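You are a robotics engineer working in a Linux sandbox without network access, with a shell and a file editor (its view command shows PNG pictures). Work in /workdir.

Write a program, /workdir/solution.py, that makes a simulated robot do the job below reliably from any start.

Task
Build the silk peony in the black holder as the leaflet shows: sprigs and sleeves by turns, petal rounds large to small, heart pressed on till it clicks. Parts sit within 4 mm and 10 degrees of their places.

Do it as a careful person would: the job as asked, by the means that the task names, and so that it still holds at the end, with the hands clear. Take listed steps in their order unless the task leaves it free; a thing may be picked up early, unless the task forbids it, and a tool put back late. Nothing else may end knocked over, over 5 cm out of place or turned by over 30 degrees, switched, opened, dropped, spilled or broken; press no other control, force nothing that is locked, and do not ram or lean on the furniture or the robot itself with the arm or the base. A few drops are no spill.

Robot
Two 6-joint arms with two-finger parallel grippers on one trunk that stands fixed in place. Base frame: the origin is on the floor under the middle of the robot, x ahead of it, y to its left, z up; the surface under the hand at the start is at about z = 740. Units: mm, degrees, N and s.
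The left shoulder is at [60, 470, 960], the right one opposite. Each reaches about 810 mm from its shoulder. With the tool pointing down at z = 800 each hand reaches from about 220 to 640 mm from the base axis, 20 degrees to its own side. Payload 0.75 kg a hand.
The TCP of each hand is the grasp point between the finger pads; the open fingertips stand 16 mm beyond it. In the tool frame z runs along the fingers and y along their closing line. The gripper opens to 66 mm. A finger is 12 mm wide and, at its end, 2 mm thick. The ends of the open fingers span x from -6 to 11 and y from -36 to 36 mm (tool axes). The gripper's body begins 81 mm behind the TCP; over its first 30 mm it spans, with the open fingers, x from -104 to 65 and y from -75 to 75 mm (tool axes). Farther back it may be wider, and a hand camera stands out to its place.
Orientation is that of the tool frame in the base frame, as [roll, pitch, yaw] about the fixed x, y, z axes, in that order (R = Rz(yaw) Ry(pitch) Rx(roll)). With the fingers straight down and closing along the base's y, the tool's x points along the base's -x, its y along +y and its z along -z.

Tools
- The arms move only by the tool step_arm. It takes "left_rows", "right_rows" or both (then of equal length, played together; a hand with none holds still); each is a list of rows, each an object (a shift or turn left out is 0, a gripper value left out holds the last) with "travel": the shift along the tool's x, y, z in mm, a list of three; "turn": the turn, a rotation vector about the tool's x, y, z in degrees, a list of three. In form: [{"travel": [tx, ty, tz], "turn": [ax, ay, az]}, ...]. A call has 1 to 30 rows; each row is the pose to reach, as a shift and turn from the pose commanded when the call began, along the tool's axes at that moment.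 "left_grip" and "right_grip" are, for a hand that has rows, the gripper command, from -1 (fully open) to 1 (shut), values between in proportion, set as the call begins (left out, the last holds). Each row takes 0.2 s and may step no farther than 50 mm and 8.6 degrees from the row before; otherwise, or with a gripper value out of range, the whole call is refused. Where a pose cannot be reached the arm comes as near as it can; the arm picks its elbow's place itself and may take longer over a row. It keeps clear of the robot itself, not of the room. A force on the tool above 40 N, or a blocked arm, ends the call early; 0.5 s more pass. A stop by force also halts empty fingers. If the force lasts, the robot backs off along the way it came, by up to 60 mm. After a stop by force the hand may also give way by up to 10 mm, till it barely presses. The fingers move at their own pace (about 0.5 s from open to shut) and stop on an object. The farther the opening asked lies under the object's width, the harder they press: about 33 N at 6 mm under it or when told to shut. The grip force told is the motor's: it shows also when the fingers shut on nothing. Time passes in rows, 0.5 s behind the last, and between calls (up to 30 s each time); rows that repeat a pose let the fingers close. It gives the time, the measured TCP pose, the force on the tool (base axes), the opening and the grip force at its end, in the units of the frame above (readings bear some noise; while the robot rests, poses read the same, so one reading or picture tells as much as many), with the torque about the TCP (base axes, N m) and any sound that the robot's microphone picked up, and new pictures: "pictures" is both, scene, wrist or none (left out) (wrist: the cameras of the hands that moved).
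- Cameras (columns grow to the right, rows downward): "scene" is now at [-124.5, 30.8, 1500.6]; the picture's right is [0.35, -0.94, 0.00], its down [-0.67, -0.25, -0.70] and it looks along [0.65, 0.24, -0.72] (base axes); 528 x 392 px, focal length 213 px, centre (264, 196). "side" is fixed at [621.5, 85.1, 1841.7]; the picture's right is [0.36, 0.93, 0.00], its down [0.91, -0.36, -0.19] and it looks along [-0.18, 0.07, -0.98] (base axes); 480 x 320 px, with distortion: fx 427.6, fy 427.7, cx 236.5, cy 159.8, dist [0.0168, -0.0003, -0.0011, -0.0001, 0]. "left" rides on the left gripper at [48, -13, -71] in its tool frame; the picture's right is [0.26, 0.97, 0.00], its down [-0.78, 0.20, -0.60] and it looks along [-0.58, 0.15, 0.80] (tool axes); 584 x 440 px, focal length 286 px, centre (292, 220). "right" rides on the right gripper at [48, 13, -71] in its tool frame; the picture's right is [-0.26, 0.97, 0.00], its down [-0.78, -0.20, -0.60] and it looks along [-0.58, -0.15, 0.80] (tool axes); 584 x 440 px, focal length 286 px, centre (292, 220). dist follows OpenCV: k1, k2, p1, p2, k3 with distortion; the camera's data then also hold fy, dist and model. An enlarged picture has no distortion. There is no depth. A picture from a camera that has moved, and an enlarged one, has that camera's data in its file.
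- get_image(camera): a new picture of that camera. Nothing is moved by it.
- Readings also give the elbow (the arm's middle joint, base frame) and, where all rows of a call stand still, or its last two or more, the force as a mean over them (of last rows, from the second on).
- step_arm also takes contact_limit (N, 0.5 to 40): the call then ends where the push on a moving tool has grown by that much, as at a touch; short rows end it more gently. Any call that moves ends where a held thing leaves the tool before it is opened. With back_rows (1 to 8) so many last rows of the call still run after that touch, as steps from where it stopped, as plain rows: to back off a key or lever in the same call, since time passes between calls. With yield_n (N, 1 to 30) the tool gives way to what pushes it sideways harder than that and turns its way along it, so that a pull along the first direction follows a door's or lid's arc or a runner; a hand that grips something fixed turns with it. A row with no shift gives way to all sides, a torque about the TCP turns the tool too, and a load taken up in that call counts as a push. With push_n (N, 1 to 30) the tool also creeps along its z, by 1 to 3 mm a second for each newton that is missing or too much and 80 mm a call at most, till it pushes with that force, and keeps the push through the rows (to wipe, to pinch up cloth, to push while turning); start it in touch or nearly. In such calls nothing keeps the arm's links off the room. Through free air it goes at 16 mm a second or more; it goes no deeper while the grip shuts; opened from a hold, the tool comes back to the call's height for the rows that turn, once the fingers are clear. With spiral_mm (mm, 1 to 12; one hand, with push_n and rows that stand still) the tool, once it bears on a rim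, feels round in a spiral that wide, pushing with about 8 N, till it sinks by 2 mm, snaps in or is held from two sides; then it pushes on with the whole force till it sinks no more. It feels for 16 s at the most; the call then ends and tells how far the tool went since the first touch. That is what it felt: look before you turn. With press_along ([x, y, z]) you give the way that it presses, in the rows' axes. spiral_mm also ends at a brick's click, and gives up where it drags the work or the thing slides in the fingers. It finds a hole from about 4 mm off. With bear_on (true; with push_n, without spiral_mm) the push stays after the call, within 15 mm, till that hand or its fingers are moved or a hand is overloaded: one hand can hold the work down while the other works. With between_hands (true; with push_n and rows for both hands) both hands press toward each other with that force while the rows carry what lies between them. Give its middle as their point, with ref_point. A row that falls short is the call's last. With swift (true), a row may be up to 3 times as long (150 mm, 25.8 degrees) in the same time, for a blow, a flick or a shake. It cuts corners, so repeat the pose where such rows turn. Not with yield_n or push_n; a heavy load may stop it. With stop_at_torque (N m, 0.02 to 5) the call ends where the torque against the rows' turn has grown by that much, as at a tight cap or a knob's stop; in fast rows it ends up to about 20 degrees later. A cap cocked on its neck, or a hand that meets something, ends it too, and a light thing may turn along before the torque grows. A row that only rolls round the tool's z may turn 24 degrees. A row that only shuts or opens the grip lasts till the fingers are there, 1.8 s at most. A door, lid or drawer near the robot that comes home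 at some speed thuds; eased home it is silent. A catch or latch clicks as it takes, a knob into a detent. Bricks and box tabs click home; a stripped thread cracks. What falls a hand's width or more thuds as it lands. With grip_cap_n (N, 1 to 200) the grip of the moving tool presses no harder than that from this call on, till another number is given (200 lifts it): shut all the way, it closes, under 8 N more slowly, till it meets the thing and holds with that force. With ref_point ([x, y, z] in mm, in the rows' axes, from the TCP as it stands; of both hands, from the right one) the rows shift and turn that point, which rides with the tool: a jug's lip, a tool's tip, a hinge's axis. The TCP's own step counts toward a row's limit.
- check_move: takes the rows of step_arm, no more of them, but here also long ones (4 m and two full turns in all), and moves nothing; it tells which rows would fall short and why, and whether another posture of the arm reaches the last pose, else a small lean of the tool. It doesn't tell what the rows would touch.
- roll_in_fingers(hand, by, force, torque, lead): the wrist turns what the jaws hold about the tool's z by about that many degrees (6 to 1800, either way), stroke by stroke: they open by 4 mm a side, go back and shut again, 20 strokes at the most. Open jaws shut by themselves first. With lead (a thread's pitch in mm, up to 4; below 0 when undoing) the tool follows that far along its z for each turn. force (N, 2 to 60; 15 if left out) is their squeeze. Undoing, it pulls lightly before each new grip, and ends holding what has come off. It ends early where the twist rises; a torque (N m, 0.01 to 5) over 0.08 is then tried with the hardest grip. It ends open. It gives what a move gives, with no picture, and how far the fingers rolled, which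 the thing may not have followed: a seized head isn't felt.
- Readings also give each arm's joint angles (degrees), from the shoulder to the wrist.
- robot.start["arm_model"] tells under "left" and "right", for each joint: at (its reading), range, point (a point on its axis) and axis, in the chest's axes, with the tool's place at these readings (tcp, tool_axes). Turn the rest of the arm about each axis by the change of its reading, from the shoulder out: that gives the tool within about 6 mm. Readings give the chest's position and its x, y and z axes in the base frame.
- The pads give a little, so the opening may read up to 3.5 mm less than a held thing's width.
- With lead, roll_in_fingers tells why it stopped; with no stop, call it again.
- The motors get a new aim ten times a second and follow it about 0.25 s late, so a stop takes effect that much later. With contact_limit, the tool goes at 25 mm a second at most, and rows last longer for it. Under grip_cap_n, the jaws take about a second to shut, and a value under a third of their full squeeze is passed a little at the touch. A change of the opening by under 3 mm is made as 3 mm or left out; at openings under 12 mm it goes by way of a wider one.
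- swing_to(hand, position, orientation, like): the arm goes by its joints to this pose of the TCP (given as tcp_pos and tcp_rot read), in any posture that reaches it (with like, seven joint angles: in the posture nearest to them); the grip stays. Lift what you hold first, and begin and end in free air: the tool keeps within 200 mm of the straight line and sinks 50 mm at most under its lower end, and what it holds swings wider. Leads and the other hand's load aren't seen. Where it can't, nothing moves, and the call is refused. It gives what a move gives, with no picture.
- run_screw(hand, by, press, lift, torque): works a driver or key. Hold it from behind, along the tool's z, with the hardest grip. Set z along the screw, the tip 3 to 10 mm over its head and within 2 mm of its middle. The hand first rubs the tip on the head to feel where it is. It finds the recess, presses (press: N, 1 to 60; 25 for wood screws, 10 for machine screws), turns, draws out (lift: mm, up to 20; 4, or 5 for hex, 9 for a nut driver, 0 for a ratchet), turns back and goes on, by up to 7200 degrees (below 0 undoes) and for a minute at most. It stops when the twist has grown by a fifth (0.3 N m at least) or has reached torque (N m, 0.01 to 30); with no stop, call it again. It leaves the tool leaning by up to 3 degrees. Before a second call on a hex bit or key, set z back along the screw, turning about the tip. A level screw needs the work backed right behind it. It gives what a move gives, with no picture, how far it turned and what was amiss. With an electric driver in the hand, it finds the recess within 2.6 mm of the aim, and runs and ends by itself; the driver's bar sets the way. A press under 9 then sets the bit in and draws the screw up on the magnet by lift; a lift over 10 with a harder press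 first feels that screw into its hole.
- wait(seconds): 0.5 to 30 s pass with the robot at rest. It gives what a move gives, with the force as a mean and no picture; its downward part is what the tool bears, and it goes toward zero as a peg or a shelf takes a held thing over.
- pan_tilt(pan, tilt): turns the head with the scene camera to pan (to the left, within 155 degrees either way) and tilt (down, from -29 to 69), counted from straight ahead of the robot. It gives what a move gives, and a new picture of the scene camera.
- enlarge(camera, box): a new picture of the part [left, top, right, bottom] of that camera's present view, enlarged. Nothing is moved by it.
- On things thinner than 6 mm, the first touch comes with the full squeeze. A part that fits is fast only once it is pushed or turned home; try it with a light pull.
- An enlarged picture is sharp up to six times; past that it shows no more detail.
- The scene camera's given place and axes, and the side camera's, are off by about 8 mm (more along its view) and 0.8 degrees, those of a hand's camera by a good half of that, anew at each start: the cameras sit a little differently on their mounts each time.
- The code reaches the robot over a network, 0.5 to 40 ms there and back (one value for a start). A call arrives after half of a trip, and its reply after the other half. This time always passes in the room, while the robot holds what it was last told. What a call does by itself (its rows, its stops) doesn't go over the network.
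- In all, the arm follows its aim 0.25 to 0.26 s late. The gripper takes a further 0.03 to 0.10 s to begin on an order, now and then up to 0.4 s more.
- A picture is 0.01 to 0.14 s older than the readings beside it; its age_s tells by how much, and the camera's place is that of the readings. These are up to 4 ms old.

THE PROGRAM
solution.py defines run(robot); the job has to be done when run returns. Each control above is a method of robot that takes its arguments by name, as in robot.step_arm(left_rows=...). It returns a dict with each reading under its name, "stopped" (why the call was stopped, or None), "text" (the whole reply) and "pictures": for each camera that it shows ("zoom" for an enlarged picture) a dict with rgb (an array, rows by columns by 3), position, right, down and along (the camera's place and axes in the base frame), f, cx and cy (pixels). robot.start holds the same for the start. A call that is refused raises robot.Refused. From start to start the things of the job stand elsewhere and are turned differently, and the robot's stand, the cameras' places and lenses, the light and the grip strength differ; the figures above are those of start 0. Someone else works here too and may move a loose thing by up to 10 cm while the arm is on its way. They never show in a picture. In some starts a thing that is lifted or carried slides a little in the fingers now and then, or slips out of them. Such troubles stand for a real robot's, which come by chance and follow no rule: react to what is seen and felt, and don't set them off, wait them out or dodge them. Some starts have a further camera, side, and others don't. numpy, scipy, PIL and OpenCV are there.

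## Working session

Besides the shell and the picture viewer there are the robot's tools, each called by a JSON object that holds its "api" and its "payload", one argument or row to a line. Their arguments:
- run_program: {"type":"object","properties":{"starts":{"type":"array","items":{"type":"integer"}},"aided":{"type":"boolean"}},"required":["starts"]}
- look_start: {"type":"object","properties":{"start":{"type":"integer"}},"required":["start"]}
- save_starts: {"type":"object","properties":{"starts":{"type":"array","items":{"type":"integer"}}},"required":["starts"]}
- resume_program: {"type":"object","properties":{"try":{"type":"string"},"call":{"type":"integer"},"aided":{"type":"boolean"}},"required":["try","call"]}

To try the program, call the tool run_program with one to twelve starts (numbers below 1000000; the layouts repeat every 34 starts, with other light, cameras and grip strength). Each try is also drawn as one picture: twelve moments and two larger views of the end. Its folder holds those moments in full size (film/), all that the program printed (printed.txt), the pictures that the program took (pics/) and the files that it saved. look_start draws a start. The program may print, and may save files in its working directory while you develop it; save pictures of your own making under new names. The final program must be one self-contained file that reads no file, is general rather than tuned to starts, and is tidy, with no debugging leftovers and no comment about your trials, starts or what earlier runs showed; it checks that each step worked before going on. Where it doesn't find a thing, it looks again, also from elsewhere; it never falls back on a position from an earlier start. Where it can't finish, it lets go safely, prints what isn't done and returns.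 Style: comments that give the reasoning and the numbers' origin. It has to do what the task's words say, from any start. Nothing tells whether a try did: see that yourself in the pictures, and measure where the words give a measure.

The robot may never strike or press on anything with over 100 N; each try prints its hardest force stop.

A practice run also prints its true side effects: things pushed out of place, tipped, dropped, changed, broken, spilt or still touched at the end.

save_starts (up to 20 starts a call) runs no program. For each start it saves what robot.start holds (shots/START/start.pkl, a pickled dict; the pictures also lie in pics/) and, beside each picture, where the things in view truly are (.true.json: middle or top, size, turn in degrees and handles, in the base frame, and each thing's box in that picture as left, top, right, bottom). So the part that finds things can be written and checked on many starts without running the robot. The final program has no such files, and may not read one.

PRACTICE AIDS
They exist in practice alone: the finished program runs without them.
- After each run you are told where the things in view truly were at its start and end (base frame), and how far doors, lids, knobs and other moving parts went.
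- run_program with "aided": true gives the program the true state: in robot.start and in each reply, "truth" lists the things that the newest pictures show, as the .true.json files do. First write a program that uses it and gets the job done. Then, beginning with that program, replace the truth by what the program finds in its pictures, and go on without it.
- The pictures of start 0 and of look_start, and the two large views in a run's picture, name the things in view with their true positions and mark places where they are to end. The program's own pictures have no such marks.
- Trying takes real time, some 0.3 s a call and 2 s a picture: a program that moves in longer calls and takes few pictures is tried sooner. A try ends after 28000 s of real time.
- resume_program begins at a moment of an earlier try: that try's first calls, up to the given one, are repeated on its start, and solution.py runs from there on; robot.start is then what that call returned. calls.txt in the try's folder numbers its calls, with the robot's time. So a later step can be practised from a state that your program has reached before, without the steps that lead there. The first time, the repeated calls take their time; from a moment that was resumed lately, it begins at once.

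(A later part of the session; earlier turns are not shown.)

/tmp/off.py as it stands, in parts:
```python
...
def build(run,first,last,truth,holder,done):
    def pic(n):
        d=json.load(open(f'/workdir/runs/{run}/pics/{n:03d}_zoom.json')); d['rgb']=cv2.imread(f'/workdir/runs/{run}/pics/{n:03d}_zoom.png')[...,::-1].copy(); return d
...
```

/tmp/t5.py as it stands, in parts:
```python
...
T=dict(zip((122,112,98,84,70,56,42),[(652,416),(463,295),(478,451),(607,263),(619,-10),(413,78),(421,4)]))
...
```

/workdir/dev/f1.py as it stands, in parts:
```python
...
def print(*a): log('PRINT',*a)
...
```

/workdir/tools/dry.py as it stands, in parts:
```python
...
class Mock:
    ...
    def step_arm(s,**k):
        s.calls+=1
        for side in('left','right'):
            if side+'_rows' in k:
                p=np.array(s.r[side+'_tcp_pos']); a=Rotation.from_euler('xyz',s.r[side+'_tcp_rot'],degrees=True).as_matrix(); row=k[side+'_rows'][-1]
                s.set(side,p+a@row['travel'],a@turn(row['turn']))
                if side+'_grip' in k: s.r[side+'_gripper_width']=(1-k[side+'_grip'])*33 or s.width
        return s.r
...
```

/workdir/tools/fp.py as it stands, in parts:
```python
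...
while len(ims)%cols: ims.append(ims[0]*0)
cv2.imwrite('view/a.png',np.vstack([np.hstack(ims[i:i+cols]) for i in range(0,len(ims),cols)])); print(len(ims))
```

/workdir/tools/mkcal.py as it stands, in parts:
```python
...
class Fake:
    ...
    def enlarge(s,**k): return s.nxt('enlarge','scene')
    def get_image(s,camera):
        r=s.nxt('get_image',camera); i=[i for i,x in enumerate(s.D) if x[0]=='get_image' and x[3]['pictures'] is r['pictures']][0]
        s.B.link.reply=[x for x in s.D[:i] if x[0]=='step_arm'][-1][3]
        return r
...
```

```bash
cd /workdir; sed -i 's/    def pic(n):/    def pic(n):\n        n=85 if n==86 else n/' /tmp/off.py; python3 /tmp/t5.py 2>&1 | cut -c1-260; cat > dev/p350.py <<'E'
import numpy as np, cv2
from scipy.spatial.transform import Rotation
def run(robot):
    r=robot.start
    def shot(n):
        q=robot.get_image(camera='right')['pictures']['right']['rgb']; p=robot.enlarge(camera='scene',box=[270,135,358,201])['pictures']['zoom']['rgb']
        cv2.imwrite(f'l{n}.png',np.vstack([cv2.resize(q,(440,330)),cv2.resize(p,(440,330))])[...,::-1])
    def show(r): print([ r[k] for k in ('right_tcp_pos','right_tcp_rot','right_wrist_force','right_gripper_width')])
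    R=Rotation.from_euler('xyz',r['right_tcp_rot'],degrees=True).as_matrix()
    show(r); shot(0)
    r=robot.step_arm(right_rows=[{}],right_grip=1,grip_cap_n=8); show(r); shot(1)
    r=robot.step_arm(right_rows=[{'travel':(R.T@[-2*k,-2*k,14*k]).tolist()} for k in (1,2)]); show(r); shot(2)
E
cp dev/p350.py solution.py
```

```text
[('42 mm petal round', [421.0, 4.0, 748.0]), ('56 mm petal round', [413.0, 78.0, 748.0]), ('122 mm petal round', [652.0, 416.0, 748.0]), ('112 mm petal round', [464.0, 295.0, 748.0]), ('98 mm petal round', [479.0, 452.0, 748.0]), ('70 mm petal round', [619.0, 
['draw', '70 mm petal round', 'right', '[618.5   -8.99 747.5 ]', '0', '70', '-20', '35']
[('56 mm petal round', [413.0, 78.0, 748.0]), ('42 mm petal round', [421.0, 4.0, 748.0]), ('112 mm petal round', [464.0, 295.0, 748.0]), ('122 mm petal round', [652.0, 416.0, 748.0]), ('98 mm petal round', [479.0, 452.0, 748.0]), ('84 mm petal round', [608.0, 
False False
left 749.2789358443077
0 -- --   7/  -7/64/False -- --
30 -- -- -- -- --
-30 -- -- -- -- --
right 785.9956948629907
0 -- -- -- -- --
30 -- -- -- -- --
-30 -- -- -- -- --
lane [(-90, True), (-60, True), (-36, True), (0, True), (20, True), (40, True), (60, True)]
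```

{"api": "resume_program", "payload": {
  "try": "101_start350",
  "call": 85
}}

```text
start 350: the program ran to its end; ended at 136 s after 8 calls; force stops 0; side effects: none; picture: runs/102_start350/film.png
truly, at the start (base frame, mm): stem holder middle [562.0, 134.0, 760.0], turned -97.0 degrees; flower stem middle [355.0, 233.0, 757.0], turned 180.0 degrees; leaf sprig middle [442.0, -186.0, 746.0], turned -92.0 degrees; stem sleeve middle [331.0, -62.0, 751.0], turned -15.0 degrees; leaf sprig middle [511.0, -217.0, 746.0], turned -96.0 degrees; stem sleeve middle [467.0, -83.0, 751.0], turned -16.0 degrees; leaf sprig middle [600.0, -146.0, 746.0], turned -84.0 degrees; stem sleeve middle [356.0, -337.0, 751.0], turned -40.0 degrees; calyx middle [528.0, -104.0, 746.0], turned -48.0 degrees; petal round middle [652.0, 416.0, 747.0], turned -108.0 degrees; petal round middle [463.0, 295.0, 751.0], turned -65.0 degrees; petal round middle [478.0, 451.0, 754.0], turned 8.0 degrees; petal round middle [607.0, 263.0, 754.0], turned 133.0 degrees; petal round middle [619.0, -10.0, 753.0], turned -32.0 degrees; petal round middle [413.0, 78.0, 752.0], turned -14.0 degrees; petal round middle [421.0, 4.0, 750.0], turned 83.0 degrees
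truly, at the end (base frame, mm): stem holder middle [562.0, 134.0, 760.0], turned -97.0 degrees; flower stem middle [355.0, 233.0, 757.0], turned 180.0 degrees; leaf sprig middle [442.0, -186.0, 746.0], turned -92.0 degrees; stem sleeve middle [331.0, -62.0, 751.0], turned -15.0 degrees; leaf sprig middle [511.0, -217.0, 746.0], turned -96.0 degrees; leaf sprig middle [600.0, -146.0, 746.0], turned -84.0 degrees; calyx middle [528.0, -104.0, 746.0], turned -48.0 degrees; petal round middle [652.0, 416.0, 747.0], turned -108.0 degrees; petal round middle [463.0, 295.0, 751.0], turned -65.0 degrees; petal round middle [478.0, 451.0, 754.0], turned 8.0 degrees; petal round middle [607.0, 263.0, 754.0], turned 133.0 degrees; petal round middle [666.0, 30.0, 753.0], turned -43.0 degrees; petal round middle [413.0, 78.0, 752.0], turned -14.0 degrees; petal round middle [421.0, 4.0, 750.0], turned 83.0 degrees; stamen ring middle [532.0, 18.0, 748.0], turned -113.0 degrees; flower heart middle [313.0, -169.0, 748.0], turned -38.0 degrees
[[589.4, -36.6, 769.1], [146.2, 3.1, 133.4], [-11.5, -9.5, 3.9], 23.9]
[[590.4, -36.0, 768.2], [145.5, 3.2, 133.4], [-13.2, -11.1, 4.2], 0.0]
[[582.6, -42.6, 769.0], [147.4, 3.1, 133.4], [16.7, 13.0, -8.0], 0.0]
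```

```bash
cd /workdir; cp backup/final_101.py solution.py; python3 - <<'E'
import cv2,numpy as np
cv2.imwrite('view/b.png',np.hstack([cv2.imread(f'runs/102_start350/l{n}.png') for n in range(3)]))
E
grep -h -E "pinched" runs/*/log.txt | awk '{printf "%s ",$4}' | cut -c1-400; echo; grep -h -E " draw " runs/0[6-9]*/log.txt | awk '{print $4,$8}' | sort | uniq -c
```

```text
0.5 0.8 0.0 0.0 0.0 0.0 0.0 2.8 0.3 0.3 0.0 0.5 0.6 2.9 1.8 2.9 2.7 2.7 0.4 3.1 0.6 0.4 3.0 2.3 2.8 2.7 0.5 2.7 0.5 2.7 0.5 2.5 0.0 0.9 0.0 2.2 2.1 2.8 2.2 0.3 3.0 3.0 0.9 0.3 2.8 2.9 2.2 0.3 0.4 2.9 2.9 2.9 3.1 0.3 2.9 0.3 0.4 2.9 2.7 2.8 2.8 2.6 0.6 2.5 1.6 

     18 70 left
     18 70 right
      1 84 right
```

View /workdir/view/b.png

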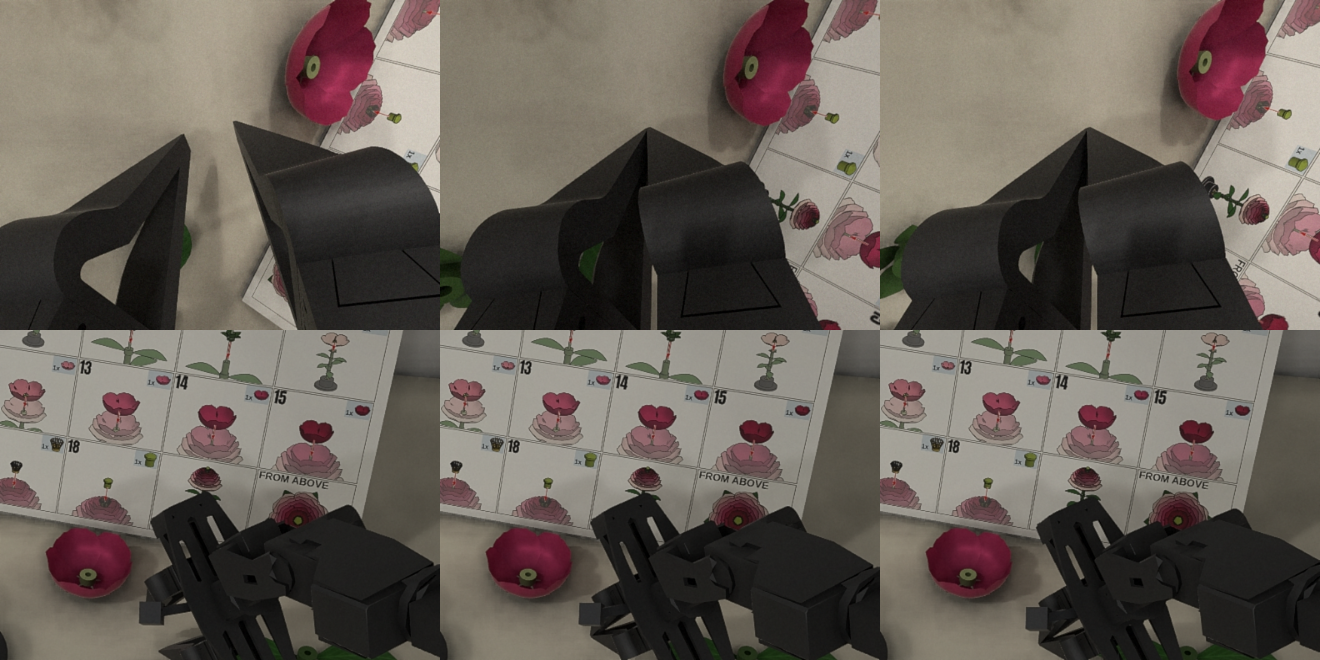

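```bash
cd /workdir; cmp solution.py backup/final_101.py && cmp solution.py runs/101_start349/solution.py && echo same
```

```text
same
```

{"api": "run_program", "payload": {
  "starts": [359,360]
}}

```text
start 359: the program ran to its end; ended at 1506 s after 1160 calls; force stops 0; side effects: none; picture: runs/103_start359/film.png
truly, at the start (base frame, mm): stem holder middle [411.0, 140.0, 760.0], turned 101.0 degrees; flower stem middle [308.0, 264.0, 757.0], turned 179.0 degrees; leaf sprig middle [409.0, -158.0, 746.0], turned -90.0 degrees; stem sleeve middle [271.0, 146.0, 751.0], turned -22.0 degrees; leaf sprig middle [464.0, -156.0, 746.0], turned -96.0 degrees; stem sleeve middle [314.0, -50.0, 759.0], turned -90.0 degrees; leaf sprig middle [527.0, -124.0, 746.0], turned -85.0 degrees; stem sleeve middle [356.0, -204.0, 751.0], turned 167.0 degrees; calyx middle [592.0, 95.0, 746.0], turned -76.0 degrees; petal round middle [650.0, 431.0, 747.0], turned -99.0 degrees; petal round middle [443.0, 335.0, 751.0], turned -39.0 degrees; petal round middle [351.0, 506.0, 754.0], turned -8.0 degrees; petal round middle [582.0, 282.0, 754.0], turned 3.0 degrees; petal round middle [589.0, 8.0, 753.0], turned -3.0 degrees; petal round middle [393.0, 0.0, 752.0], turned 127.0 degrees; petal round middle [494.0, 37.0, 750.0], turned 67.0 degrees
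truly, at the end (base frame, mm): stem holder middle [411.0, 140.0, 760.0], turned 101.0 degrees; flower stem middle [411.0, 140.0, 868.0], turned -96.0 degrees; leaf sprig middle [411.0, 139.0, 818.0], turned -97.0 degrees; stem sleeve middle [411.0, 140.0, 832.0], turned 15.0 degrees; leaf sprig middle [411.0, 140.0, 849.0], turned 133.0 degrees; stem sleeve middle [411.0, 140.0, 863.0], turned -68.0 degrees; leaf sprig middle [411.0, 140.0, 879.0], turned -158.0 degrees; stem sleeve middle [411.0, 140.0, 893.0], turned 178.0 degrees; calyx middle [411.0, 140.0, 910.0], turned -59.0 degrees; petal round middle [411.0, 140.0, 923.0], turned -141.0 degrees; petal round middle [411.0, 140.0, 935.0], turned -65.0 degrees; petal round middle [411.0, 140.0, 945.0], turned -18.0 degrees; petal round middle [411.0, 140.0, 953.0], turned -22.0 degrees; petal round middle [411.0, 140.0, 959.0], turned -138.0 degrees; petal round middle [411.0, 140.0, 965.0], turned 62.0 degrees; petal round middle [411.0, 139.0, 971.0], turned 3.0 degrees
The peony is built, and its heart has clicked home.

start 360: the program ran to its end; ended at 1734 s after 1237 calls; force stops 0; side effects: none; picture: runs/103_start360/film.png
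truly, at the start (base frame, mm): stem holder middle [473.0, 60.0, 760.0], turned 30.0 degrees; flower stem middle [299.0, 162.0, 757.0], turned -171.0 degrees; leaf sprig middle [400.0, -284.0, 746.0], turned 97.0 degrees; stem sleeve middle [318.0, 7.0, 751.0], turned 99.0 degrees; leaf sprig middle [464.0, -285.0, 746.0], turned -93.0 degrees; stem sleeve middle [300.0, -204.0, 759.0], turned -127.0 degrees; leaf sprig middle [631.0, -231.0, 746.0], turned 75.0 degrees; stem sleeve middle [279.0, -419.0, 751.0], turned 49.0 degrees; calyx middle [677.0, -266.0, 746.0], turned 75.0 degrees; petal round middle [535.0, 416.0, 747.0], turned 155.0 degrees; petal round middle [414.0, 223.0, 751.0], turned -75.0 degrees; petal round middle [374.0, 390.0, 754.0], turned -148.0 degrees; petal round middle [564.0, 261.0, 754.0], turned -47.0 degrees; petal round middle [570.0, -68.0, 753.0], turned 10.0 degrees; petal round middle [389.0, -96.0, 752.0], turned 36.0 degrees; petal round middle [470.0, -72.0, 750.0], turned 78.0 degrees
truly, at the end (base frame, mm): stem holder middle [473.0, 60.0, 760.0], turned 30.0 degrees; flower stem middle [473.0, 60.0, 868.0], turned -83.0 degrees; leaf sprig middle [473.0, 60.0, 818.0], turned 110.0 degrees; stem sleeve middle [473.0, 59.0, 832.0], turned 113.0 degrees; leaf sprig middle [473.0, 59.0, 849.0], turned 158.0 degrees; stem sleeve middle [474.0, 59.0, 863.0], turned 126.0 degrees; leaf sprig middle [474.0, 59.0, 879.0], turned 58.0 degrees; stem sleeve middle [474.0, 59.0, 893.0], turned 50.0 degrees; calyx middle [474.0, 59.0, 910.0], turned 135.0 degrees; petal round middle [474.0, 59.0, 923.0], turned 116.0 degrees; petal round middle [474.0, 59.0, 935.0], turned -70.0 degrees; petal round middle [474.0, 60.0, 945.0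], turned -156.0 degrees; petal round middle [473.0, 59.0, 953.0], turned -69.0 degrees; petal round middle [474.0, 60.0, 959.0], turned 23.0 degrees; petal round middle [474.0, 59.0, 965.0], turned 35.0 degrees; petal round middle [474.0, 60.0, 971.0], turned 105.0 degrees
Trying again, since the sprig did not go in.
The peony is built, and its heart has clicked home.
```

```bash
cd /workdir; cmp solution.py backup/final_101.py && cmp solution.py runs/103_start360/solution.py && echo same; python3 - <<'E'
import glob,cv2,numpy as np
ims=[]
for s in (349,351,352,354,355,356,357,358,359,360):
    r=glob.glob(f'runs/10[13]_start{s}')[0]
    f=max(glob.glob(r+'/pics/*_zoom.png'),key=lambda f:int(f.split('/')[-1].split('_')[0]))
    I=cv2.imread(f); h,w=I.shape[:2]; I=np.clip(I[h//2-130:h//2+170,w//2-150:w//2+150]*1.4,0,255).astype(np.uint8)
    cv2.putText(I,str(s),(3,20),0,0.7,(0,255,255),2); ims.append(I)
cv2.imwrite('view/a.png',np.vstack([np.hstack(ims[:5]),np.hstack(ims[5:])]))
E
grep -n -i -E "\b(trial|debug|earlier run|start [0-9]|todo|pickle|imwrite)" solution.py | head; grep -n "print(" solution.py | cut -c1-130; grep -h -i "force" runs/10[13]_*/printed.txt | head -3
```

```text
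same
1749:                    print(f"Trying again, since {last}.")
1762:                print(f"While letting go: {trouble}.")
1772:                print("The peony is built, and its heart has clicked home.")
1777:        print(f"Not finished: {trouble}. Still to go on:", ", ".join(str(Part(kind, UP, width=width)) for kind, width in STEP
```

View /workdir/view/a.png

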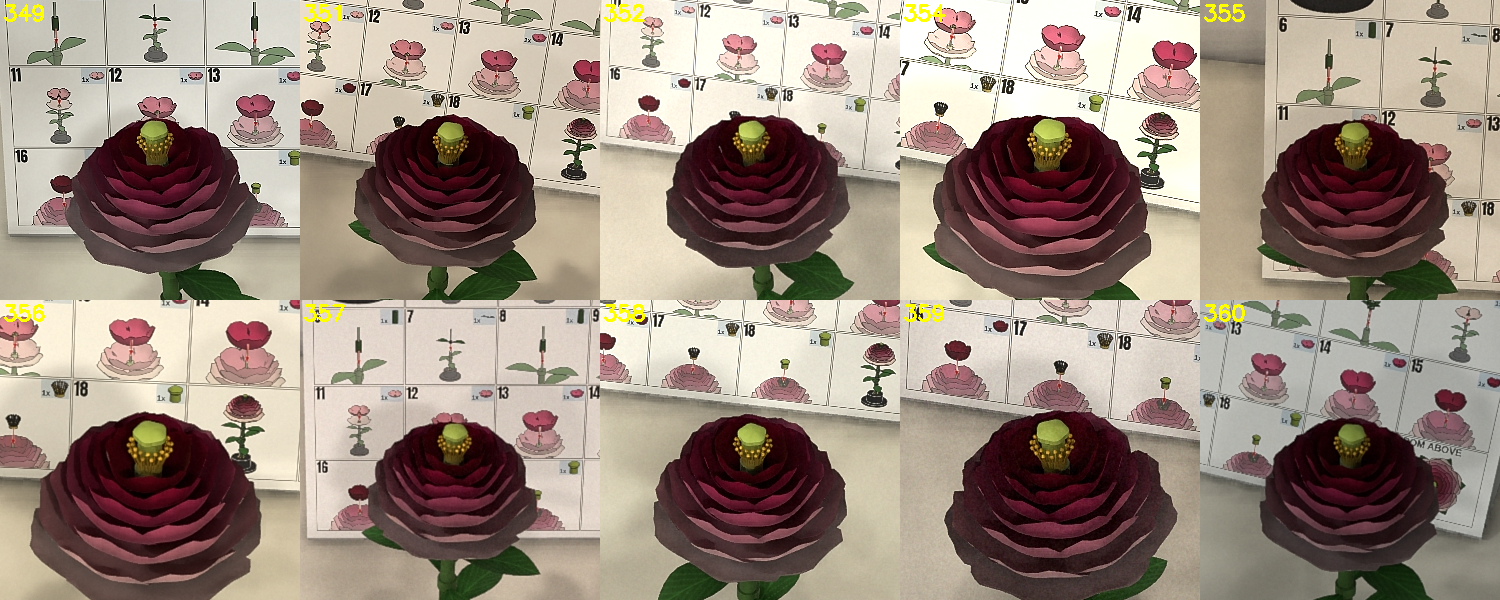

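```bash
cd /workdir && cmp solution.py backup/final_101.py && echo "identical to tested build" && python3 -m py_compile solution.py && echo compiles && wc -l solution.py && echo "--- file access / leftovers:" && grep -nE "open\(|np\.load|pickle|imread|imwrite|\.save\(|truth" solution.py; echo "--- imports:"; grep -nE "^(import|from) " solution.py
```

```text
identical to tested build
compiles
1777 solution.py
--- file access / leftovers:
--- imports:
11:import contextlib
12:import copy
13:import itertools
14:import re
16:import cv2
17:import numpy as np
18:from scipy import ndimage
19:from scipy.optimize import least_squares
20:from scipy.spatial import cKDTree
21:from scipy.spatial.transform import Rotation
```

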